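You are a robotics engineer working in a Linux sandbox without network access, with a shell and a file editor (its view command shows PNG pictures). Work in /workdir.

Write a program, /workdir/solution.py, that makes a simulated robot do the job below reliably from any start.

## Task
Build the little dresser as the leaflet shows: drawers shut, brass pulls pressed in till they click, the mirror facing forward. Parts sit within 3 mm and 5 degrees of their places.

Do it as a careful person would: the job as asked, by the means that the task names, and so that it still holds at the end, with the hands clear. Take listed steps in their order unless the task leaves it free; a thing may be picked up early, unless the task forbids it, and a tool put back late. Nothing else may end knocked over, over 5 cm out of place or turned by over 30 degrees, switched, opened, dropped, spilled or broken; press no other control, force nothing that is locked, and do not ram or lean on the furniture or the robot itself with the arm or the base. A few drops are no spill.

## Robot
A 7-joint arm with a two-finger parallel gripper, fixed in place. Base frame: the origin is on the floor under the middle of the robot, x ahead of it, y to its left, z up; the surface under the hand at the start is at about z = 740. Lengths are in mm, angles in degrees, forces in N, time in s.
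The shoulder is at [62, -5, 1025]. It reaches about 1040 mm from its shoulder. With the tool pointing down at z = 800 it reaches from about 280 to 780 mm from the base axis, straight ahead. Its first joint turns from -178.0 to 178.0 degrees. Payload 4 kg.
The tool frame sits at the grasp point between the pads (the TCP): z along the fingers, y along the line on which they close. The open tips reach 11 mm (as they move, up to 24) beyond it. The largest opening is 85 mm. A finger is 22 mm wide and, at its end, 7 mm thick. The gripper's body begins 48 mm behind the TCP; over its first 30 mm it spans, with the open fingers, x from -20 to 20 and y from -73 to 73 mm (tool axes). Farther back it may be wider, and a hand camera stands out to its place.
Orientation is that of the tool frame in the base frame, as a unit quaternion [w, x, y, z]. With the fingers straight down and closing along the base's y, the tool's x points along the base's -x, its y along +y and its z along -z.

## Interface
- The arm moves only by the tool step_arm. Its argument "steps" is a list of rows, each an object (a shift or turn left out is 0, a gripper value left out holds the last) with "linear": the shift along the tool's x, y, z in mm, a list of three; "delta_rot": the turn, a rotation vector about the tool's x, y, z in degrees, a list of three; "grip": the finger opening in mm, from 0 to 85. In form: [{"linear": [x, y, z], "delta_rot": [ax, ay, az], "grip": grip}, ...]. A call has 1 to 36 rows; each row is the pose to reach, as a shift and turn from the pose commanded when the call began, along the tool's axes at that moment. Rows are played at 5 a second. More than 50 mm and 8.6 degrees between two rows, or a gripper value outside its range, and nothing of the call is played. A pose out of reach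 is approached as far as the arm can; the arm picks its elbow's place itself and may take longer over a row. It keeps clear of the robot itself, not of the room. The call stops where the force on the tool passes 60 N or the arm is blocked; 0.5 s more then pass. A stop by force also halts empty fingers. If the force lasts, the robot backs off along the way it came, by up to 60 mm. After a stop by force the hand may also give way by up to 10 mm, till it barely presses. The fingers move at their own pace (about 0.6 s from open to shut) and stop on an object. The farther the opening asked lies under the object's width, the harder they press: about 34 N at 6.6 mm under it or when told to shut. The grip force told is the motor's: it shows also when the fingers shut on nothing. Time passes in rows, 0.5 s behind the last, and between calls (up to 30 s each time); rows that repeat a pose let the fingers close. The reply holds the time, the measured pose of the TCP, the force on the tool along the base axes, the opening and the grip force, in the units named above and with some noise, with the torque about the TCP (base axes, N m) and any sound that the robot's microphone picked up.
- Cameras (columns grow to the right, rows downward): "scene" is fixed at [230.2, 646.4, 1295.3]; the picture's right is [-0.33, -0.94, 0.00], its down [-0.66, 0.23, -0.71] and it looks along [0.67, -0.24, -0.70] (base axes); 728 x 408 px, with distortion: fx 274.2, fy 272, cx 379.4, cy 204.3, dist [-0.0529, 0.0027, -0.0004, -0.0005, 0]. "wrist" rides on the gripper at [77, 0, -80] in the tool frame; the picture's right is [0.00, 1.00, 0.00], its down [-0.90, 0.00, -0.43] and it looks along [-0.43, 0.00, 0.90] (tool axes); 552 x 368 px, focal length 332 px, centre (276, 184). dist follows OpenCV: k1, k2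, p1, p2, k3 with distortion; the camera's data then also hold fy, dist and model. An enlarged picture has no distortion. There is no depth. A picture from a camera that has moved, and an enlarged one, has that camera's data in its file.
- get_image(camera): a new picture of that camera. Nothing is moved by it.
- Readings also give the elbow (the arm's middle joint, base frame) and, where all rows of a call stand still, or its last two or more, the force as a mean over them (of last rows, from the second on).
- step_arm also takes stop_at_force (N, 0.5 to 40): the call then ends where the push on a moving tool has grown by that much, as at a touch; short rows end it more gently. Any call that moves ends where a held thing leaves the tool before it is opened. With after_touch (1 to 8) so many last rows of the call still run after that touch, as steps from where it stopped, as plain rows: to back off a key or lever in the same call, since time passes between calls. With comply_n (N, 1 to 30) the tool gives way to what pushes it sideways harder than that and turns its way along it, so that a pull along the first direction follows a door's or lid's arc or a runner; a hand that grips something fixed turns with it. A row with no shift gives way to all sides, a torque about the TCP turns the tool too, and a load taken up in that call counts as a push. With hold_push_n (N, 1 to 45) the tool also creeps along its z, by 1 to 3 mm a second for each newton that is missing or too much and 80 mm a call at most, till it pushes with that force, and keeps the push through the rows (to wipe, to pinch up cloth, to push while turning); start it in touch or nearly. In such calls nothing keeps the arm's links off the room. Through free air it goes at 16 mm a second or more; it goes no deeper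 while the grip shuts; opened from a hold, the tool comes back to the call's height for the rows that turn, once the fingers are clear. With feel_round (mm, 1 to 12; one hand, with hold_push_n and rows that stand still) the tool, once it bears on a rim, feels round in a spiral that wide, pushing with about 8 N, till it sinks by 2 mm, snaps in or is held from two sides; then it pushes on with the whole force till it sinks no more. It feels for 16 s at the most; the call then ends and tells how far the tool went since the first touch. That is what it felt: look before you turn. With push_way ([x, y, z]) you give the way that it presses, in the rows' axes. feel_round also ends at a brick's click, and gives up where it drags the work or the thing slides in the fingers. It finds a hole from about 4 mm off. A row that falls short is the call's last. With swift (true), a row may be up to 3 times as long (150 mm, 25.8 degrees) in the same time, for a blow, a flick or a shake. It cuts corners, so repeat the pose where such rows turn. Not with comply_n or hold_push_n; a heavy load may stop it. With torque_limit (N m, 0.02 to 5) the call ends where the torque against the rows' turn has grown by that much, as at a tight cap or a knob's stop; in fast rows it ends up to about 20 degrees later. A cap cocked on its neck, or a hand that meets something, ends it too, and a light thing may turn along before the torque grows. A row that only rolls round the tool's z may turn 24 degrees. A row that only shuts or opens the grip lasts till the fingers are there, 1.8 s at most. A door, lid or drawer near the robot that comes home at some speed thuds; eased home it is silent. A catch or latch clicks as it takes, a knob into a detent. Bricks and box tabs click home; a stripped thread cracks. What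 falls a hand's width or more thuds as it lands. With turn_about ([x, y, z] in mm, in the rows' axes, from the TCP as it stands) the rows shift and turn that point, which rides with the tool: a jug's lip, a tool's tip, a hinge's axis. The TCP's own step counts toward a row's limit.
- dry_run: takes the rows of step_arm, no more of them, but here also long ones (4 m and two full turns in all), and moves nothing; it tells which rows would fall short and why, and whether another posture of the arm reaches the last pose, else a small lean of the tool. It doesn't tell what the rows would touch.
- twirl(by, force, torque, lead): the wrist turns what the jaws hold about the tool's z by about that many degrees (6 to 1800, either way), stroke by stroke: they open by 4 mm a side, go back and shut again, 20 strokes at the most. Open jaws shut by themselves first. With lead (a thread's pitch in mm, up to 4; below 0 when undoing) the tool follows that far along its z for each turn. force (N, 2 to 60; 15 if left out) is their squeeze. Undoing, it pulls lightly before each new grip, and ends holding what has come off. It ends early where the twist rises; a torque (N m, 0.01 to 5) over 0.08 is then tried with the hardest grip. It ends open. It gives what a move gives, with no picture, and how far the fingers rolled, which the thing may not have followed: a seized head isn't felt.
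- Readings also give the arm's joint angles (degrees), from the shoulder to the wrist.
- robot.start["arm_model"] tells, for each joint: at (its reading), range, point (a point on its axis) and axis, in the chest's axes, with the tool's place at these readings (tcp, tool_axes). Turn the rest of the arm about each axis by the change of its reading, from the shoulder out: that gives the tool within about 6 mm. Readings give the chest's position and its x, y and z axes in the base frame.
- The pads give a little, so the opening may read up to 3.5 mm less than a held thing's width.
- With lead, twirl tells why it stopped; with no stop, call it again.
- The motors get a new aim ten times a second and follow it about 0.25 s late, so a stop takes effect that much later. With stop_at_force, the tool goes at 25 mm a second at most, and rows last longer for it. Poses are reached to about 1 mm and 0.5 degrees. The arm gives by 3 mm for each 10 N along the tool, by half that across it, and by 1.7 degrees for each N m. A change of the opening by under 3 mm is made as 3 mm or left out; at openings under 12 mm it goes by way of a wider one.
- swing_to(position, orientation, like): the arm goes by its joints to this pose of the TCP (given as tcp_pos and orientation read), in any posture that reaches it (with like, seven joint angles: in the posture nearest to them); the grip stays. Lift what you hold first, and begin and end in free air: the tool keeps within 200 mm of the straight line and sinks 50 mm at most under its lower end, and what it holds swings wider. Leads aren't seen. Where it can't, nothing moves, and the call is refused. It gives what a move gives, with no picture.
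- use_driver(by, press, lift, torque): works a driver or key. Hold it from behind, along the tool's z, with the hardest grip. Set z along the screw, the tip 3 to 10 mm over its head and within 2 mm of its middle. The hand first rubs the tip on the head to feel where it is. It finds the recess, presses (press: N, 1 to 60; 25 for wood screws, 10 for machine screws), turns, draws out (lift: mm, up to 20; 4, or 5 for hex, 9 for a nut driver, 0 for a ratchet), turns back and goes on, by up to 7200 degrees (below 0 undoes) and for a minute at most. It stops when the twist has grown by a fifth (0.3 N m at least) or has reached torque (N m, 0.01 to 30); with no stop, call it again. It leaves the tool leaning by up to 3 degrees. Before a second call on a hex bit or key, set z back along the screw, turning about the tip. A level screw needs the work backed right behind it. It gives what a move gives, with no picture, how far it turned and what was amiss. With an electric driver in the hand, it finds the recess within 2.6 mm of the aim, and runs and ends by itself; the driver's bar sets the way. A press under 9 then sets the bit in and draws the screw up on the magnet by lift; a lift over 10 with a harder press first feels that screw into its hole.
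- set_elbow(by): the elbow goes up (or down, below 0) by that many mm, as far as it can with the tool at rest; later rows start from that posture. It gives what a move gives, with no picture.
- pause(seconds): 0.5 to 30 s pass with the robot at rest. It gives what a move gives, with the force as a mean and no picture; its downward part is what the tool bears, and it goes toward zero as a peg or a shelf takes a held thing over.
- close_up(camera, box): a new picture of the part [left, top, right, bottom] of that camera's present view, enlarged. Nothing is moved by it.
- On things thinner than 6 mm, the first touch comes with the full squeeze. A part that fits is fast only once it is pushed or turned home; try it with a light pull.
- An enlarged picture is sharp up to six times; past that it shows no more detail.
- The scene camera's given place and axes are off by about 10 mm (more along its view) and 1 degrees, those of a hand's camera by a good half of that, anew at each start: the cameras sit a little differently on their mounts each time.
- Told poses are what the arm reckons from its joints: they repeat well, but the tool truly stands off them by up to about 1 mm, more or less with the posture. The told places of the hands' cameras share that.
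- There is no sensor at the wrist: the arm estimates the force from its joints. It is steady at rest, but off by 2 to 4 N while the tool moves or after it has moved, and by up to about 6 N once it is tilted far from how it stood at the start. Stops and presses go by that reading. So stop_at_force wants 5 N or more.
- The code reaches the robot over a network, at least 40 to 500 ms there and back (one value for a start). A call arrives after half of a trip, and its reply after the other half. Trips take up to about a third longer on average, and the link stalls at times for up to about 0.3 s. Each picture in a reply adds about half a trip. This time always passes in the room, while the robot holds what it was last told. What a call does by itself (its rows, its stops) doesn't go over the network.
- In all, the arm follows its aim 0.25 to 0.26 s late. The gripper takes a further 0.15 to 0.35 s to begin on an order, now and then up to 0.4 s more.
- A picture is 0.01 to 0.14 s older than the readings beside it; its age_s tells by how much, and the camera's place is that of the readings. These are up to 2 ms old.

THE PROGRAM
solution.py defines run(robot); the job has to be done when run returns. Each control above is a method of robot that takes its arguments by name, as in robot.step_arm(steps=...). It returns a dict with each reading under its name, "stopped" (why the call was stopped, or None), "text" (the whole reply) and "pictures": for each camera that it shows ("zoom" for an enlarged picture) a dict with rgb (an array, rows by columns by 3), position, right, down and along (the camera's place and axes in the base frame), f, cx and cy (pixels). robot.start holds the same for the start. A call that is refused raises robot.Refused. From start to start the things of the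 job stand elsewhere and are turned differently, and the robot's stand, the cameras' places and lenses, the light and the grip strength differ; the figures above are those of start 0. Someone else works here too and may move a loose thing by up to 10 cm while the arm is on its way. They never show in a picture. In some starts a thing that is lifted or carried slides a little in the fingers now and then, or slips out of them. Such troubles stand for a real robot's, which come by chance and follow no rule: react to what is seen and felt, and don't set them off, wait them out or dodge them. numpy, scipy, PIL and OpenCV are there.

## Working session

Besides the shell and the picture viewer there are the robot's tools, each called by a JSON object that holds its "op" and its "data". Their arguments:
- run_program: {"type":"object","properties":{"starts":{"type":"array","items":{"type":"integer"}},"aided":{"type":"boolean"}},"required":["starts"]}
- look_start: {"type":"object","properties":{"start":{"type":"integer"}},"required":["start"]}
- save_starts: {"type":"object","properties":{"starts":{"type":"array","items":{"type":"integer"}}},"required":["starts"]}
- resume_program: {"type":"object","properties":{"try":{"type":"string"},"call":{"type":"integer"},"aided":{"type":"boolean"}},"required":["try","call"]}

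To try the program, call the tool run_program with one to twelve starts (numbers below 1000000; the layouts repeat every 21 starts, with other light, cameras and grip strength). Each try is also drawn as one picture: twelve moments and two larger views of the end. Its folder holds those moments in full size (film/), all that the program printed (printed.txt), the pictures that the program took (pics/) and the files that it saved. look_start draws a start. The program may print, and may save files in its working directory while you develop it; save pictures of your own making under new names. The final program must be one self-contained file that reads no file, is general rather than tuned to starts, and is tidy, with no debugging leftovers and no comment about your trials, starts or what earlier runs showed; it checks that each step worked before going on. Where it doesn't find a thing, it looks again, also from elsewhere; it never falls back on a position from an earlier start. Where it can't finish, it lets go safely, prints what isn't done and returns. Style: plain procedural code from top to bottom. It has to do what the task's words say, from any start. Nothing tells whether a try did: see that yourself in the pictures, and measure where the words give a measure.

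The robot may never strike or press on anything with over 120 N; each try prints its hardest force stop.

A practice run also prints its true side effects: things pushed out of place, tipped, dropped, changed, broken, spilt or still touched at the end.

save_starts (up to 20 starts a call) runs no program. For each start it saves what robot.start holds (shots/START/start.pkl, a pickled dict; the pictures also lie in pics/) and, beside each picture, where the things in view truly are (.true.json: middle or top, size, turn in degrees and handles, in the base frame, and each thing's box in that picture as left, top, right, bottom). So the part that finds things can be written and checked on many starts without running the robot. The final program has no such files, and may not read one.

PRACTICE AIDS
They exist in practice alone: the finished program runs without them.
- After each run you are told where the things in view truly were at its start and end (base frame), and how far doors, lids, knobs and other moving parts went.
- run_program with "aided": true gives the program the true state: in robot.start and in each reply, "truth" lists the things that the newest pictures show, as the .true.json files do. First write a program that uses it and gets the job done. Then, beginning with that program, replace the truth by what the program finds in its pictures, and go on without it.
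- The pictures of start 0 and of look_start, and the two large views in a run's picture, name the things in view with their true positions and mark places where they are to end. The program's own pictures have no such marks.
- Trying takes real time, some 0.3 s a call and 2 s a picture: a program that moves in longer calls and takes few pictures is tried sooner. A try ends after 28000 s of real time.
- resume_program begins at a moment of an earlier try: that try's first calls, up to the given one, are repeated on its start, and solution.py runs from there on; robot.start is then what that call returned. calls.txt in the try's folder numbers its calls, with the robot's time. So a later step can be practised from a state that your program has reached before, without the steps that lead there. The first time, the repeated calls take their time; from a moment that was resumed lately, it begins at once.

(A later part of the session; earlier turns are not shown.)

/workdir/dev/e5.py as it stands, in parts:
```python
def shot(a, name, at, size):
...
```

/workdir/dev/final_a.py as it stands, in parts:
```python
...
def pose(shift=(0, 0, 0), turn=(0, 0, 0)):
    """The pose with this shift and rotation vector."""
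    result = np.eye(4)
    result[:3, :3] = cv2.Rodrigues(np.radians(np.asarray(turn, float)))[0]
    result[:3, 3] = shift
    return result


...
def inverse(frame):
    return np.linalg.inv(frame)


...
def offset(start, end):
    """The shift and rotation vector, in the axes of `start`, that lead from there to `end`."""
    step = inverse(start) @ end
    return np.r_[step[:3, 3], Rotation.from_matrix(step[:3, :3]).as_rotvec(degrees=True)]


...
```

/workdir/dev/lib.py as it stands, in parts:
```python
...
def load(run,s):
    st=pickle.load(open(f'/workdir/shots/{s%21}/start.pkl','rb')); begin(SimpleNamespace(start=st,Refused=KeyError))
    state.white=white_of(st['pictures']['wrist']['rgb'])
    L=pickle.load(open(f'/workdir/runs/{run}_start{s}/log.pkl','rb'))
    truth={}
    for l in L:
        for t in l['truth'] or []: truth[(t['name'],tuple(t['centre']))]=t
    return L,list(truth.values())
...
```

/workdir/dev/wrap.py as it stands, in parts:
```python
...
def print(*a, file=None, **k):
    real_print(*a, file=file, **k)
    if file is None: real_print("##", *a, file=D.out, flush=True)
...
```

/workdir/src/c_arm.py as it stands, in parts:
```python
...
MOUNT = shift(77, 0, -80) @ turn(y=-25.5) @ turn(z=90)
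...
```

```bash
cd /workdir && cut -c1-220 runs/040_start153/trace.txt | tail -120
```

```text
 #88 views_from [0. 0. 0.] at [574.5, 212.5, 1073.1] F [-2 -2  1] w 30.0  
 v89 plinth refine 0.90/314 0.1 -0.2 -0.1 -0.0 0.0 -0.0 e 0.3 0.3 0.9 0.1
-- plan #89 right side -2 w10 tool [  0.   4. 128. 125. 125.  -5.]  1s
 #90 take g60 at [574.5, 212.6, 1073.1] F [-2 -2  1] w 60.0  
 #93 take [-0. -0.  0.] at [558.7, 248.2, 963.0] F [-1  0  1] w 60.0  
 v94 rack refine 0.62/826 0.3 0.4 0.2 0.0 -0.1 0.0 e 0.3 0.9 0.2 -0.6
 v94 rack refine 0.71/161 0.1 0.2 0.1 -0.0 0.0 0.0 e 0.1 0.7 0.1 -0.6
 v95 right side _stock 0.85/561 -0.2 -0.0 0.0 0.0 0.1 0.0 e 0.1 -0.6 -0.3 -0.5
 #96 take g26 at [558.7, 248.2, 963.0] F [-1  0  1] w 25.9  
 #97 take [ 2.1  0.  52.7] at [556.5, 249.4, 910.4] F [0 1 1] w 25.9  
     left [-1.6  0.3  2.3  0.  -0.1 -0.3]
 #98 take [ -0.  -0. -55.] at [561.1, 247.5, 965.2] F [-2 -1 -1] w 25.9  
## At the right side: the fingers were stopped on their way to the right side.
-- recover #98 lost [] held None
 #99 withdraw g30.0 at [561.0, 247.7, 965.2] F [-2 -1 -1] w 30.0  
 #101 views_from [ 0. -0.  0.] at [545.6, 83.4, 1098.4] F [-1  0  0] w 30.0  
 #104 views_from [-0.  0.  0.] at [574.3, 212.6, 1072.2] F [-2 -1 -1] w 30.0  
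 v105 plinth refine 0.89/312 0.1 0.1 -0.3 0.0 0.0 -0.0 e 0.4 0.4 0.7 0.1
-- plan #105 right side -3 w10 tool [  -0.   -6.  128.  127. -127.   -0.]  1s
 #106 take g60 at [574.3, 212.6, 1072.3] F [-2 -1 -1] w 60.0  
 #108 take [-0.  0.  0.] at [543.7, 253.3, 963.8] F [-1 -1  0] w 60.0  
 v109 rack refine 0.68/834 0.1 -0.6 0.1 0.0 -0.1 -0.0 e 0.2 0.1 0.1 -0.6
 v110 right side _stock 0.90/484 0.2 0.2 0.2 0.1 -0.1 -0.1 e 0.2 -1.3 0.0 -0.5
 #111 take g26 at [543.7, 253.3, 963.8] F [-1 -1  0] w 25.9  
 #112 take [ 1.3  0.4 52.8] at [542.4, 254.3, 910.2] F [-2  0  0] w 25.9  
     left [-0.9 -0.4  1.6 -0.  -0.1  0.1]
 #113 take [ 0.  0. 20.] at [542.6, 254.0, 890.1] F [ 0 -1  1] w 25.9  
     left [-0.6 -0.2  1.5 -0.  -0.1  0.1]
 #114 take g0 at [542.7, 253.9, 890.3] F [ 1 -2  1] w 10.0  
 #115 lift [ -0.  -0. -34.] at [542.6, 254.4, 924.6] F [-2  0 -3] w 10.0  
     left [-0.8 -0.6  2.   0.1  0.2  0.1]
 #117 put_in [0. 0. 0.] at [462.4, 103.2, 941.5] F [-1  1 -1] w 10.0  
 v119 right side t_held 0.98/228 -0.2 0.0 0.2 0.1 0.1 0.2 e 0.6 -0.0 -2.3 -0.2
 v119 plinth resser 0.95/379 -0.5 -0.2 -0.1 0.0 0.0 0.0 e -0.1 0.3 0.6 0.1
 #120 put_in [ 1.   1.  -2.2] at [463.2, 103.6, 943.8] F [-1  2 -2] w 10.0  
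     left [-0.6 -0.5  2.2 -0.1 -0.1 -0.2]
 #121 put_in [ 0. -0. -0.] at [463.1, 103.6, 943.7] F [-1  2 -2] w 10.0  
 v123 right side t_held 0.98/229 -0.1 0.0 0.2 0.1 0.1 0.3 e 0.5 0.9 -2.1 -0.2
 v123 plinth resser 0.96/380 0.0 0.3 -0.2 0.0 -0.0 -0.0 e -0.1 0.6 0.5 0.0
 #124 put_in [ 0.4 -0.  -0.1] at [463.1, 103.6, 943.4] F [-1  2 -2] w 10.0  
     left [-1.  -0.4  1.9  0.1  0.2  0.3]
 #125 put_in [0. 0. 0.] at [463.1, 103.6, 943.4] F [-1  2 -2] w 10.0  
 v127 right side t_held 0.98/230 -0.0 -0.0 0.2 0.1 0.1 0.3 e 0.4 0.1 -2.2 -0.7
 v127 plinth resser 0.96/382 0.1 -0.2 0.1 -0.0 -0.0 0.0 e -0.0 0.5 0.5 0.1
 #128 put_in [ 0.3 -0.  -0.4] at [462.9, 104.7, 944.3] F [-1  1 -2] w 10.0  
## At the right side: the right side met something on its way in.
-- recover #128 lost [] held right side
 v130 right side t_held 0.99/226 -0.0 0.0 0.2 0.1 0.1 0.2 e 0.7 0.1 -2.6 -0.7
!#132 set_down swing_to at [541.0, 254.2, 938.8] F [-4 -1 -2] w 10.0  
!#133 set_down [ 0. -0.  0.] at [541.1, 254.0, 938.9] F [-4 -1 -3] w 10.0  
 v135 right side t_held 0.86/225 -0.3 0.1 0.0 0.0 -0.4 0.1 e 0.5 0.8 -1.8 -0.5
 v135 rack refine 0.66/943 -0.2 -0.4 -0.1 0.0 -0.1 0.1 e -0.0 -0.3 -0.1 -0.5
 #136 set_down [ 1.4 -0.1 27.9] at [540.2, 254.4, 911.0] F [-1 -1 -1] w 10.0  
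     left [-0.3 -0.1  2.5  0.2  0.1  0.1]
 #137 set_down [ 0.  0. -7.] at [539.4, 254.2, 918.0] F [-1  0 -2] w 10.0  
 v139 right side t_held 0.82/225 -0.5 0.1 0.2 0.1 -0.8 0.0 e -0.0 1.5 -2.5 -0.4
 v139 rack refine 0.67/806 -0.1 0.1 0.1 -0.0 -0.1 0.0 e -0.1 -0.1 0.1 -0.5
 #140 set_down [-0.1  0.3  6.9] at [539.9, 254.3, 911.1] F [-1 -2 -3] w 10.0  
     left [-0.6  0.1  2.3 -0.   0.1  0.1]
 #141 set_down [ 0.1  0.  -7. ] at [540.0, 254.3, 917.7] F [-1  0 -4] w 10.0  
 v143 right side t_held 0.89/226 -0.2 0.1 0.0 0.1 -0.9 0.1 e 0.4 0.9 -1.9 -0.5 tilt 1
 v143 rack refine 0.65/796 0.2 0.0 -0.2 -0.0 -0.1 -0.0 e 0.1 -0.1 -0.2 -0.6
 #144 set_down [-0.3  0.2  6.8] at [540.0, 254.7, 911.1] F [-1  0 -1] w 10.0  
     left [-0.9 -0.5  2.7  0.2 -0.1 -0.4]
 #145 set_down [ 0.1  0.  -7. ] at [540.3, 254.7, 918.4] F [ 0  1 -1] w 10.0  
 v147 right side t_held 0.82/232 -0.9 0.1 -0.2 -0.1 -0.4 -0.1 e -0.0 1.2 -2.2 0.2 tilt 1
 v147 rack refine 0.66/812 -0.2 -0.0 -0.1 -0.0 -0.1 0.0 e -0.1 -0.2 -0.1 -0.6
 #148 set_down [ 0.6 -0.3  7.7] at [539.8, 254.2, 910.6] F [ 0  0 -1] w 10.0  
     left [-0.1  0.3  2.3 -0.2 -0.2  0.2]
 #149 set_down [ 0. -0. -7.] at [539.4, 254.4, 917.5] F [-1 -1 -1] w 10.0  
## At the right side: the right side could not be set down.
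-- recover #149 lost [] held right side
 v151 right side t_held 0.89/229 -0.2 0.1 -0.0 0.1 -1.0 0.0 e 0.6 1.7 -2.3 -0.5 tilt 1
!#152 withdraw [  0.  -0. -50.] at [539.3, 254.8, 967.7] F [-2  0 -4] w 10.0  
     left [-1.3 -0.6  2.8  0.2 -0.   0. ]
 #155 set_down [ 0.  0. -0.] at [541.1, 254.1, 938.6] F [-2 -1  0] w 10.0  
 v157 right side t_held 0.87/241 -0.2 0.1 0.1 0.0 0.3 0.1 e -0.2 0.9 -0.6 -0.6 tilt 2
-- slid right side [-0.4  0.   4.3 -0.   0.2  0. ]
 v157 rack refine 0.71/1010 -0.1 0.3 -0.0 0.1 -0.1 0.1 e -0.3 0.1 -0.0 -0.5
 #158 set_down [ 1.1  0.2 23.2] at [539.6, 255.6, 915.6] F [-1  0 -1] w 10.0  
     left [-1.3 -0.7  2.6 -0.1 -0.1 -0.2]
 #159 set_down [-0.1  0.  -7. ] at [539.2, 255.0, 922.6] F [-1  2 -2] w 10.0  
 v161 right side t_held 0.90/240 -0.1 0.2 0.1 0.1 -0.4 -0.1 e 0.6 1.3 -1.5 -0.3 tilt 1
 v161 rack refine 0.67/818 0.2 -0.3 -0.1 -0.0 -0.1 -0.1 e -0.1 -0.1 -0.1 -0.6
 #162 set_down [-0.6 -0.4  7. ] at [539.6, 254.6, 915.4] F [0 0 0] w 10.0  
     left [-0.7 -0.2  2.4  0.2  0.3  0.3]
 #163 set_down [-0.  0. -7.] at [539.7, 254.4, 922.5] F [-1  0 -2] w 10.0  
 v165 right side t_held 0.88/241 -0.3 0.2 0.1 0.1 -0.3 -0.0 e 0.6 1.6 -0.8 -0.4 tilt 1
 v165 rack refine 0.67/822 -0.0 -0.1 -0.1 0.0 -0.1 -0.0 e -0.1 -0.2 -0.1 -0.6
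 #166 set_down [0.3 0.1 6.8] at [540.1, 254.7, 915.5] F [-2 -1 -3] w 10.0  
     left [-0.  -0.3  2.5 -0.  -0.2 -0.3]
 #167 set_down [-0.  0. -7.] at [539.6, 254.5, 922.3] F [-2 -1 -3] w 10.0  
 v169 right side t_held 0.90/243 -0.3 0.3 0.3 0.1 -0.3 -0.1 e -0.3 2.0 -1.0 0.2 tilt 2
 v169 rack refine 0.67/818 -0.1 0.3 -0.2 -0.0 -0.0 0.1 e -0.1 0.1 -0.2 -0.5
 #170 set_down [0.1 0.1 6.6] at [539.3, 254.6, 915.6] F [-2  0 -2] w 10.0  
     left [-1.  -0.   2.4  0.2  0.1  0.3]
 #171 set_down [-0.  0. -7.] at [539.9, 254.5, 923.0] F [-2 -2 -2] w 10.0  
## At the right side: the right side could not be set down.
-- recover #171 lost [] held right side
 v173 right side t_held 0.84/240 -0.3 0.2 0.3 0.1 -0.4 -0.1 e 0.5 2.2 -1.5 -0.4 tilt 1
 #174 withdraw [  0.   0. -50.] at [539.5, 254.7, 972.9] F [ 0  0 -2] w 10.0  
     left [-1.1 -0.5  2.5  0.  -0.   0.1]
 #177 set_down [0. 0. 0.] at [540.0, 254.7, 943.6] F [-1  0  0] w 10.0  
 v179 right side t_held 0.92/245 -0.1 0.1 -0.0 0.0 0.4 0.3 e 0.6 0.6 -1.7 -0.7 tilt 2
 v179 rack refine 0.66/972 -0.1 -0.2 -0.3 0.0 -0.1 -0.0 e -0.2 -0.1 -0.3 -0.5
 #180 set_down [ 0.4 -0.1 28.4] at [540.2, 254.9, 914.6] F [-2  0  0] w 10.0  
     left [-0.2 -0.3  1.9  0.  -0.2 -0.1]
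!#181 set_down [ 0.4 -0.  25.9] at [540.5, 254.4, 896.4] F [0 1 0] w 10.0 stopped in row 24: touch 
     left [ 0.4  0.1  9.6  0.1  0.  -0.2]
 #182 set_down [-0.   0.  -0.7] at [540.4, 254.6, 896.9] F [ 1  1 -1] w 10.0  
 #183 let_go g26 at [540.4, 254.5, 897.2] F [0 1 0] w 26.4  
 #184 let_go [  0.   0. -75.] at [539.5, 254.8, 972.1] F [ 0  0 -1] w 26.4  
     left [ 0.1 -0.2 -0.  -0.1  0.   0. ]
 #187 views_from [ 0.  0. -0.] at [537.5, 247.3, 1036.9] F [-1  0  0] w 26.4  
 #190 views_from [0. 0. 0.] at [543.4, 323.6, 1026.0] F [-1 -1  0] w 26.4  
 v191 rack refine 0.70/1449 0.4 0.0 0.1 0.0 -0.1 0.0 e 0.2 -0.1 0.1 -0.5
 #193 views_from [ 0. -0.  0.] at [546.1, 83.0, 1098.5] F [ 0 -1 -1] w 26.4  
 #196 views_from [0. 0. 0.] at [574.2, 212.7, 1072.3] F [-1 -1  0] w 26.4  
 v197 plinth refine 0.92/308 0.3 -0.2 -0.1 -0.0 0.0 -0.0 e 0.2 0.2 0.9 0.1
## calls 197 real 660 s
```

```bash
cd /workdir && export OMP_NUM_THREADS=1 && ls shots | head -50 | tr '\n' ' '; cat > /tmp/c1.py <<'E'
import sys,glob,pickle,numpy as np
np.set_printoptions(precision=2,suppress=True,linewidth=200)
src=''.join(open(f).read()+'\n' for f in sorted(glob.glob('/workdir/src/*.py')))
exec(src)
def told_pic(shot):
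    axes = Rotation.from_matrix(np.c_[shot["right"], shot["down"], shot["along"]])
    return pose(shot["position"], axes.as_rotvec(degrees=True)) @ inverse(MOUNT)
def told(r):
    w,x,y,z=r["orientation"]
    return pose(r["tcp_pos"], Rotation.from_quat((x,y,z,w)).as_rotvec(degrees=True))
for run in ['040_start153','040_start132']:
    print(run)
    for f in sorted(glob.glob(f'/workdir/runs/{run}/v_*.pkl'))[::2]:
        v=pickle.load(open(f,'rb'))
        r=v['before']['reply']
        print(f.split('/')[-1][:30].ljust(32), offset(told_pic(v['shot']),told(r)), np.array(r['tcp_pos'])-told_pic(v['shot'])[:3,3], r['tcp_pos'])
E
python3 /tmp/c1.py
```

```text
0 1 10 11 117 118 119 12 120 121 122 123 124 13 14 15 16 17 18 19 2 3 4 5 6 7 8 9 040_start153
v_0004_prep_views_from.pkl       [ 1.51 -0.36 -2.28  0.11 -0.02 -0.01] [ 0.69 -0.2   2.67] [358.2, -298.8, 1166.2]
v_0010_prep_views_from.pkl       [ 1.52  0.58 -2.19  0.01  0.01 -0.05] [ 0.82 -0.32  2.59] [456.4, 144.2, 1166.0]
v_0018_prep_views_from.pkl       [ 1.    0.6  -2.22  0.01  0.02  0.03] [0.6  0.1  2.43] [96.8, 419.9, 1166.1]
v_0025_prep_views_from.pkl       [ 1.23  0.49 -2.32  0.   -0.03  0.05] [-0.21 -1.1   2.42] [369.7, 403.3, 1110.1]
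v_0032_prep_views_from.pkl       [ 1.56 -0.17 -2.09  0.05 -0.04 -0.01] [-0.57  0.29  2.53] [556.7, -110.3, 1109.9]
v_0040_prep_views_from.pkl       [ 0.89  0.33 -2.91 -0.05 -0.03  0.03] [ 0.55 -0.04  3.01] [576.3, 58.9, 977.3]
v_0046_prep_views_from.pkl       [ 1.13  0.71 -2.07 -0.09  0.04  0.01] [ 0.67 -0.3   2.35] [473.0, 84.8, 946.9]
v_0055_prep_views_from.pkl       [ 1.64  0.27 -2.37  0.04 -0.09  0.02] [1.65 0.01 2.38] [629.1, 166.3, 1044.1]
v_0061_prep_views_from.pkl       [ 1.4  -0.6  -2.57  0.03 -0.06  0.05] [0.59 0.19 2.93] [594.9, 172.0, 952.9]
v_0067_prep_views_from.pkl       [ 1.58 -0.46 -2.39  0.04 -0.05  0.  ] [ 1.22 -0.75  2.52] [527.7, 28.2, 863.3]
v_0073_prep_views_from.pkl       [ 1.04  0.35 -2.54  0.    0.    0.01] [0.61 0.63 2.63] [501.5, 124.6, 863.0]
v_0079_rightside_zoom_on.pkl     [ 1.81 -0.15 -2.45  0.05 -0.01  0.04] [ 1.95 -0.54  2.28] [560.1, 248.2, 962.5]
v_0089_rightside_views_from.pk   [ 1.08  0.45 -2.14  0.08  0.04  0.04] [0.66 1.07 2.09] [574.5, 212.5, 1073.1]
v_0095_rightside_zoom_on.pkl     [ 1.51 -0.06 -2.29 -0.   -0.    0.06] [ 1.62 -0.51  2.14] [558.7, 248.2, 963.0]
v_0105_rightside_views_from.pk   [ 1.1   0.54 -1.81 -0.05  0.06 -0.03] [0.75 1.06 1.75] [574.3, 212.6, 1072.2]
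v_0110_rightside_zoom_on.pkl     [ 0.8   0.29 -2.4  -0.03 -0.04 -0.08] [-0.65  0.54  2.4 ] [543.7, 253.3, 963.8]
v_0119_rightside_zoom_on.pkl     [ 1.06  0.72 -2.13  0.03  0.04 -0.03] [0.86 0.96 2.13] [462.4, 103.2, 941.5]
v_0123_rightside_zoom_on.pkl     [ 1.41  0.39 -2.34 -0.06 -0.04 -0.04] [0.58 1.35 2.33] [463.1, 103.6, 943.7]
v_0127_rightside_zoom_on.pkl     [ 1.2   0.44 -2.27 -0.02  0.07 -0.03] [0.59 1.16 2.26] [463.1, 103.6, 943.4]
v_0130_rightside_zoom_on.pkl     [ 1.21  0.64 -2.58 -0.02  0.06 -0.03] [0.78 1.15 2.57] [462.9, 104.7, 944.3]
v_0134_rightside_sight_held.pk   [ 0.57 -0.05 -2.52  0.02  0.02  0.02] [-0.57  0.14  2.51] [541.1, 254.0, 938.9]
v_0138_rightside_sight_held.pk   [ 0.99  0.02 -2.12  0.05  0.04  0.04] [-0.93  0.33  2.12] [539.4, 254.2, 918.0]
v_0142_rightside_sight_held.pk   [ 0.47  0.28 -2.36 -0.1  -0.04  0.01] [-0.33  0.41  2.36] [540.0, 254.3, 917.7]
v_0146_rightside_sight_held.pk   [ 0.49  0.1  -2.46  0.01 -0.07 -0.01] [-0.4   0.23  2.47] [540.3, 254.7, 918.4]
v_0150_rightside_sight_held.pk   [ 0.72  0.36 -2.6  -0.04  0.02 -0.04] [-0.55  0.59  2.6 ] [539.4, 254.4, 917.5]
v_0153_rightside_put_aside.pkl   [ 0.8   0.02 -2.51 -0.15  0.03 -0.05] [-0.73  0.29  2.51] [539.3, 254.8, 967.7]
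v_0157_rightside_zoom_on.pkl     [ 0.84  0.12 -2.41 -0.04  0.01  0.09] [-0.73  0.38  2.41] [541.1, 254.1, 938.6]
v_0161_rightside_zoom_on.pkl     [ 0.47 -0.   -2.61 -0.05 -0.03  0.04] [-0.47  0.16  2.6 ] [539.2, 255.0, 922.6]
v_0165_rightside_zoom_on.pkl     [ 0.51  0.1  -2.72 -0.04 -0.04 -0.07] [-0.47  0.26  2.72] [539.7, 254.4, 922.5]
v_0169_rightside_zoom_on.pkl     [ 0.87  0.11 -2.46 -0.04 -0.02  0.03] [-0.78  0.4   2.46] [539.6, 254.5, 922.3]
v_0173_rightside_zoom_on.pkl     [ 0.91  0.18 -2.56 -0.04  0.05 -0.06] [-0.82  0.46  2.56] [539.9, 254.5, 923.0]
v_0178_rightside_sight_held.pk   [ 0.76  0.   -2.55 -0.03 -0.02 -0.06] [-0.71  0.25  2.55] [540.0, 254.7, 943.6]
v_0188_rightside_views_from.pk   [ 1.68  0.3  -2.26 -0.08 -0.05  0.06] [0.83 0.1  2.71] [537.5, 247.3, 1036.9]
v_0194_rightside_views_from.pk   [ 1.54  0.14 -2.27  0.03 -0.09 -0.01] [ 0.67 -0.03  2.66] [546.1, 83.0, 1098.5]
040_start132
v_0004_prep_views_from.pkl       [-0.62 -0.35 -0.37 -0.03 -0.12  0.07] [-0.25  0.75  0.13] [358.8, -299.0, 1166.2]
v_0010_prep_views_from.pkl       [-0.66  0.1  -0.51  0.02 -0.07  0.09] [-0.71 -0.36  0.25] [456.3, 144.2, 1165.9]
v_0018_prep_views_from.pkl       [-0.94  0.07 -0.42  0.05  0.03  0.13] [-0.02 -1.03  0.06] [96.8, 420.2, 1166.4]
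v_0025_prep_views_from.pkl       [-0.98  0.15 -0.27 -0.01 -0.08  0.12] [-0.39 -0.75 -0.58] [369.2, 404.1, 1110.0]
v_0031_prep_views_from.pkl       [-0.71  0.07 -0.23 -0.06 -0.1   0.07] [-0.63  0.07 -0.4 ] [556.4, -110.3, 1110.1]
v_0039_prep_views_from.pkl       [-1.37  0.13 -0.58  0.02  0.1   0.05] [ 1.22 -0.86 -0.07] [585.6, 62.3, 976.5]
v_0045_prep_views_from.pkl       [-0.84  0.2  -0.6   0.09  0.05  0.12] [-0.42 -0.95  0.18] [482.5, 87.4, 946.5]
v_0054_prep_views_from.pkl       [-0.56 -0.18 -0.37  0.03 -0.06  0.18] [-0.59  0.08  0.36] [638.6, 170.0, 1043.8]
v_0060_prep_views_from.pkl       [-0.49 -0.45 -0.48 -0.14 -0.15  0.03] [0.33 0.74 0.17] [604.0, 175.3, 952.6]
v_0066_prep_views_from.pkl       [-0.42 -0.38 -0.47 -0.16 -0.15  0.09] [-0.01  0.6   0.43] [536.9, 31.5, 863.0]
v_0072_prep_views_from.pkl       [-0.79  0.16 -0.67  0.09 -0.05  0.19] [-0.14 -0.85  0.59] [510.7, 126.7, 863.1]
v_0078_rightside_zoom_on.pkl     [-0.63 -0.45 -0.93  0.03 -0.2   0.11] [-0.38  0.6   0.97] [559.6, 247.4, 963.1]
v_0087_rightside_zoom_on.pkl     [-0.92 -0.55 -0.76 -0.11 -0.07  0.06] [0.66 0.76 0.85] [461.2, 93.6, 940.8]
v_0091_rightside_zoom_on.pkl     [-0.65 -0.   -0.56 -0.13 -0.02  0.15] [0.08 0.59 0.61] [460.5, 94.2, 910.3]
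v_0101_leftside_sight_stock.pk   [-0.33 -0.41 -0.61  0.01 -0.15  0.08] [-0.13  0.48  0.64] [581.4, 308.0, 963.2]
v_0111_leftside_sight_held.pkl   [-0.67 -0.49 -0.71 -0.1   0.02  0.04] [0.57 0.53 0.77] [639.8, 68.1, 940.6]
v_0115_leftside_sight_held.pkl   [-0.84 -0.4  -0.41 -0.09  0.01  0.05] [0.51 0.74 0.49] [640.2, 69.5, 910.4]
v_0121_leftside_check.pkl        [-0.9  -0.64 -0.49 -0.06 -0.06  0.09] [0.74 0.77 0.57] [638.3, 62.8, 963.7]
```

```bash
cd /workdir && export OMP_NUM_THREADS=1 && cat runs/037_start153/pics/000_wrist.json | head -60; head -3 runs/037_start153/calls.txt; cat > /tmp/c2.py <<'E'
import sys,glob,pickle,numpy as np
np.set_printoptions(precision=2,suppress=True,linewidth=200)
src=''.join(open(f).read()+'\n' for f in sorted(glob.glob('/workdir/src/*.py')))
exec(src)
def told_pic(shot):
    axes = Rotation.from_matrix(np.c_[shot["right"], shot["down"], shot["along"]])
    return pose(shot["position"], axes.as_rotvec(degrees=True)) @ inverse(MOUNT)
def told(r):
    w,x,y,z=r["orientation"]
    return pose(r["tcp_pos"], Rotation.from_quat((x,y,z,w)).as_rotvec(degrees=True))
for d in sorted(glob.glob('/workdir/shots/*'),key=lambda s:int(s.split('/')[-1])):
    s=pickle.load(open(d+'/start.pkl','rb'))
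    print(d.split('/')[-1], offset(told_pic(s['pictures']['wrist']),told(s)), s['tcp_pos'], s['pictures']['wrist']['f'])
seen=set()
for run in sorted(glob.glob('/workdir/runs/*')):
    fs=sorted(glob.glob(f'{run}/v_*.pkl'))
    n=run.split('start')[1]
    if len(fs)<15 or n in seen: continue
    o=[]
    try:
        for f in fs[::max(1,len(fs)//12)]:
            v=pickle.load(open(f,'rb')); r=v['before']['reply']
            o.append(offset(told_pic(v['shot']),told(r)))
    except Exception as e:
        continue
    seen.add(n)
    print(run.split('/')[-1], np.median(o,0), np.std(o,0)[:3])
E
python3 /tmp/c2.py
```

```text
{"position": [434.3, -194.3, 1114.9], "right": [-0.0002, 1.0, -0.0016], "down": [0.9021, 0.0009, 0.4316], "along": [0.4316, -0.0014, -0.9021], "f": 331.8, "cx": 276.0, "cy": 184.0, "age_s": 0.039}1 4.4 s swing_to
2 8.7 s swing_to
3 9.9 s pause
0 [ 0.49 -0.44 -0.01  0.03 -0.01  0.14] [472.0, -103.5, 1027.6] 331.8
1 [-0.13  0.45  0.07  0.03 -0.02 -0.14] [269.8, -372.4, 1065.2] 331.8
2 [-0.44 -0.01 -0.14  0.02 -0.1   0.06] [155.4, 432.8, 992.7] 331.8
3 [ 0.01 -0.46  0.01 -0.04  0.01 -0.06] [443.0, 97.3, 1066.7] 331.8
4 [ 0.01  0.11 -0.09  0.01 -0.03 -0.01] [484.8, -19.9, 1035.8] 331.8
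5 [ 0.24  0.07  0.35 -0.03 -0.    0.04] [457.3, 48.4, 1020.8] 331.8
6 [-0.   -0.5  -0.21  0.14 -0.04 -0.03] [537.0, -85.2, 997.2] 331.8
7 [ 0.4   0.57  0.2  -0.05  0.07  0.04] [360.4, 284.8, 992.4] 331.8
8 [-0.28  0.17 -0.57  0.04 -0.05  0.01] [526.3, -135.7, 1019.7] 331.8
9 [-0.41  0.38 -0.21 -0.08 -0.05 -0.02] [495.0, 67.1, 994.9] 331.8
10 [ 0.17 -0.19 -0.14 -0.09  0.    0.05] [307.0, 342.5, 1015.4] 331.8
11 [ 0.08 -0.15 -0.32  0.03 -0.05  0.12] [448.5, 103.4, 1057.3] 331.8
12 [ 0.61 -0.41 -0.39  0.03  0.01  0.05] [363.5, -281.6, 1042.0] 331.8
13 [-0.35 -0.23 -0.25  0.07 -0.01  0.02] [103.8, 447.9, 1024.3] 331.8
14 [-0.24 -0.22 -0.04 -0.05 -0.03 -0.01] [458.6, 29.0, 1070.6] 331.8
15 [-0.14  0.4   0.05 -0.1   0.11  0.03] [193.9, 429.3, 1062.0] 331.8
16 [-0.33 -0.51 -0.03 -0.05 -0.1   0.05] [497.6, -219.1, 1011.0] 331.8
17 [ 0.27  0.16 -0.13 -0.01 -0.02  0.11] [21.4, 420.8, 991.8] 331.8
18 [-0.   -0.25 -0.   -0.05 -0.    0.09] [488.9, 145.3, 1007.8] 331.8
19 [-0.05 -0.22 -0.15 -0.   -0.04 -0.1 ] [351.0, 297.1, 1078.2] 331.8
117 [ 0.26  0.28 -0.34 -0.11 -0.03 -0.02] [308.3, -341.3, 1087.8] 331.8
118 [-0.01  0.55 -0.01 -0.04  0.06  0.03] [303.7, 345.4, 1079.1] 331.8
119 [ 0.41 -0.19 -0.49 -0.07 -0.11  0.02] [487.2, 309.6, 1005.8] 331.8
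120 [ 0.23 -0.49 -0.47 -0.06 -0.02  0.  ] [79.8, 452.7, 1051.6] 331.8
121 [-0.22 -0.03 -0.33 -0.04 -0.06 -0.01] [540.7, -55.7, 989.3] 331.8
122 [-0.53 -0.05 -0.33  0.01 -0.02 -0.12] [284.7, 361.1, 1092.1] 331.8
123 [-0.03  0.56 -0.42 -0.09 -0.05 -0.03] [389.3, 167.3, 1061.5] 331.8
124 [ 0.42 -0.3  -0.08 -0.03 -0.06 -0.05] [195.0, 416.4, 1057.7] 331.8
012_start0 [-0.35  0.03 -0.19 -0.03 -0.02  0.19] [0.34 0.33 0.19]
012_start5 [ 0.18 -0.09 -0.1  -0.01 -0.02  0.04] [0.27 0.23 0.16]
019_start1 [ 0.22  0.25 -0.08 -0.03 -0.02 -0.09] [0.23 0.27 0.18]
019_start2 [-0.12  0.23 -0.06 -0.04  0.01  0.04] [0.38 0.19 0.14]
019_start27 [-0.29  0.08 -0.2  -0.02 -0.05 -0.01] [0.28 0.34 0.21]
019_start28 [-0.05  0.26  0.01 -0.   -0.   -0.08] [0.29 0.23 0.21]
019_start29 [-0.09 -0.1  -0.09  0.01  0.02  0.1 ] [0.2  0.21 0.13]
019_start3 [ 0.15  0.23 -0.15  0.02 -0.03 -0.07] [0.29 0.25 0.21]
019_start30 [ 0.13  0.08 -0.05  0.    0.    0.05] [0.32 0.3  0.16]
019_start4 [ 0.13 -0.1  -0.16 -0.01 -0.01  0.01] [0.33 0.33 0.15]
019_start52 [ 0.14 -0.   -0.08  0.01 -0.01 -0.08] [0.25 0.28 0.13]
019_start53 [ 0.19 -0.25  0.   -0.02 -0.04  0.04] [0.24 0.32 0.2 ]
019_start54 [ 0.17 -0.2  -0.06  0.01 -0.02 -0.01] [0.28 0.27 0.21]
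019_start55 [ 0.13 -0.16 -0.12 -0.01 -0.01  0.05] [0.31 0.25 0.23]
024_start105 [ 0.06  0.18 -0.2  -0.02 -0.08  0.01] [0.23 0.21 0.13]
024_start106 [ 0.13  0.07 -0.04 -0.   -0.01 -0.02] [0.24 0.32 0.14]
024_start107 [ 0.1  -0.13 -0.16  0.02 -0.05  0.05] [0.38 0.35 0.16]
024_start108 [ 0.33 -0.23 -0.08  0.09  0.06  0.04] [0.47 0.31 0.17]
024_start109 [ 0.03  0.13 -0.19  0.    0.01 -0.08] [0.33 0.26 0.19]
024_start110 [ 0.15 -0.19 -0.12 -0.02  0.01  0.03] [0.32 0.22 0.15]
024_start111 [ 0.14 -0.13 -0.08  0.03 -0.02 -0.04] [0.45 0.42 0.17]
024_start112 [-0.2   0.13 -0.21  0.   -0.04  0.01] [0.25 0.4  0.19]
024_start113 [ 0.34  0.12 -0.09  0.03 -0.03 -0.01] [0.23 0.34 0.28]
024_start114 [ 0.14  0.11 -0.04  0.05  0.03  0.02] [0.18 0.19 0.12]
024_start115 [-0.51 -0.18 -0.38  0.02 -0.02 -0.06] [0.34 0.38 0.13]
024_start116 [ 0.04  0.18  0.04 -0.   -0.03 -0.01] [0.21 0.29 0.21]
026_start117 [-0.04  0.03 -0.11  0.06 -0.04  0.01] [0.34 0.25 0.19]
026_start118 [ 0.03 -0.35 -0.14  0.   -0.09 -0.01] [0.26 0.19 0.2 ]
026_start119 [-0.03 -0.07 -0.14 -0.02 -0.    0.06] [0.23 0.15 0.28]
027_start120 [ 0.28  0.22  0.01  0.03 -0.01 -0.01] [0.33 0.24 0.22]
027_start121 [ 0.13 -0.03 -0.03 -0.03 -0.03 -0.  ] [0.16 0.26 0.21]
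027_start122 [ 0.04  0.22 -0.04  0.02  0.01 -0.06] [0.31 0.23 0.18]
027_start123 [-0.06  0.02 -0.13  0.01 -0.03 -0.06] [0.17 0.28 0.19]
027_start124 [-0.13  0.09 -0.15 -0.02 -0.02 -0.05] [0.29 0.25 0.23]
030_start134 [-0.16 -0.34 -0.23  0.07 -0.04  0.04] [0.38 0.29 0.22]
030_start135 [-0.06  0.11 -0.02  0.01 -0.02 -0.04] [0.31 0.25 0.16]
030_start136 [ 0.16 -0.07 -0.1   0.03 -0.03  0.02] [0.23 0.22 0.13]
030_start137 [-0.04  0.08 -0.08 -0.01 -0.01  0.06] [0.28 0.28 0.14]
030_start138 [ 0.21 -0.07 -0.08 -0.02 -0.05  0.02] [0.26 0.22 0.19]
030_start139 [ 0.09  0.32 -0.18  0.03 -0.02 -0.13] [0.33 0.36 0.19]
030_start140 [-0.06 -0.25 -0.11  0.02 -0.01 -0.05] [0.26 0.29 0.16]
030_start141 [-0.02 -0.23 -0.13  0.01 -0.01  0.04] [0.25 0.22 0.12]
030_start142 [ 0.11  0.22 -0.16  0.03 -0.07 -0.03] [0.32 0.32 0.15]
030_start143 [ 0.18  0.24  0.04 -0.02 -0.01 -0.05] [0.33 0.39 0.2 ]
030_start144 [-0.07  0.12 -0.12 -0.05  0.   -0.04] [0.36 0.45 0.13]
030_start145 [-0.04  0.21 -0.05  0.   -0.02 -0.08] [0.32 0.16 0.29]
031_start126 [ 0.1  -0.04 -0.1  -0.   -0.03  0.03] [0.2  0.25 0.2 ]
031_start127 [-0.11 -0.01 -0.14  0.   -0.02  0.02] [0.24 0.21 0.19]
031_start128 [-0.03 -0.03 -0.02  0.02  0.   -0.01] [0.34 0.3  0.26]
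031_start129 [ 0.03  0.05 -0.22 -0.06 -0.01  0.02] [0.31 0.44 0.18]
031_start130 [ 0.05  0.06 -0.12  0.   -0.04  0.02] [0.27 0.24 0.24]
031_start131 [-0.28 -0.15 -0.04  0.08  0.01 -0.11] [0.29 0.32 0.23]
031_start132 [-0.71 -0.2  -0.51  0.01 -0.05  0.09] [0.27 0.14 0.15]
031_start133 [-0.06  0.11 -0.13 -0.01 -0.   -0.07] [0.25 0.25 0.18]
038_start153 [ 1.34  0.15 -2.25  0.01  0.02  0.02] [0.21 0.34 0.21]
```

{"op": "save_starts", "data": {"starts": [153,132,111,146,147,148,149,150,151,152,154,155,156,157]}}

```text
shots/153: start.pkl, pics/000_scene.true.json, pics/000_wrist.true.json
shots/132: start.pkl, pics/000_scene.true.json, pics/000_wrist.true.json
shots/111: start.pkl, pics/000_scene.true.json, pics/000_wrist.true.json
shots/146: start.pkl, pics/000_scene.true.json, pics/000_wrist.true.json
shots/147: start.pkl, pics/000_scene.true.json, pics/000_wrist.true.json
shots/148: start.pkl, pics/000_scene.true.json, pics/000_wrist.true.json
shots/149: start.pkl, pics/000_scene.true.json, pics/000_wrist.true.json
shots/150: start.pkl, pics/000_scene.true.json, pics/000_wrist.true.json
shots/151: start.pkl, pics/000_scene.true.json, pics/000_wrist.true.json
shots/152: start.pkl, pics/000_scene.true.json, pics/000_wrist.true.json
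shots/154: start.pkl, pics/000_scene.true.json, pics/000_wrist.true.json
shots/155: start.pkl, pics/000_scene.true.json, pics/000_wrist.true.json
shots/156: start.pkl, pics/000_scene.true.json, pics/000_wrist.true.json
shots/157: start.pkl, pics/000_scene.true.json, pics/000_wrist.true.json
```

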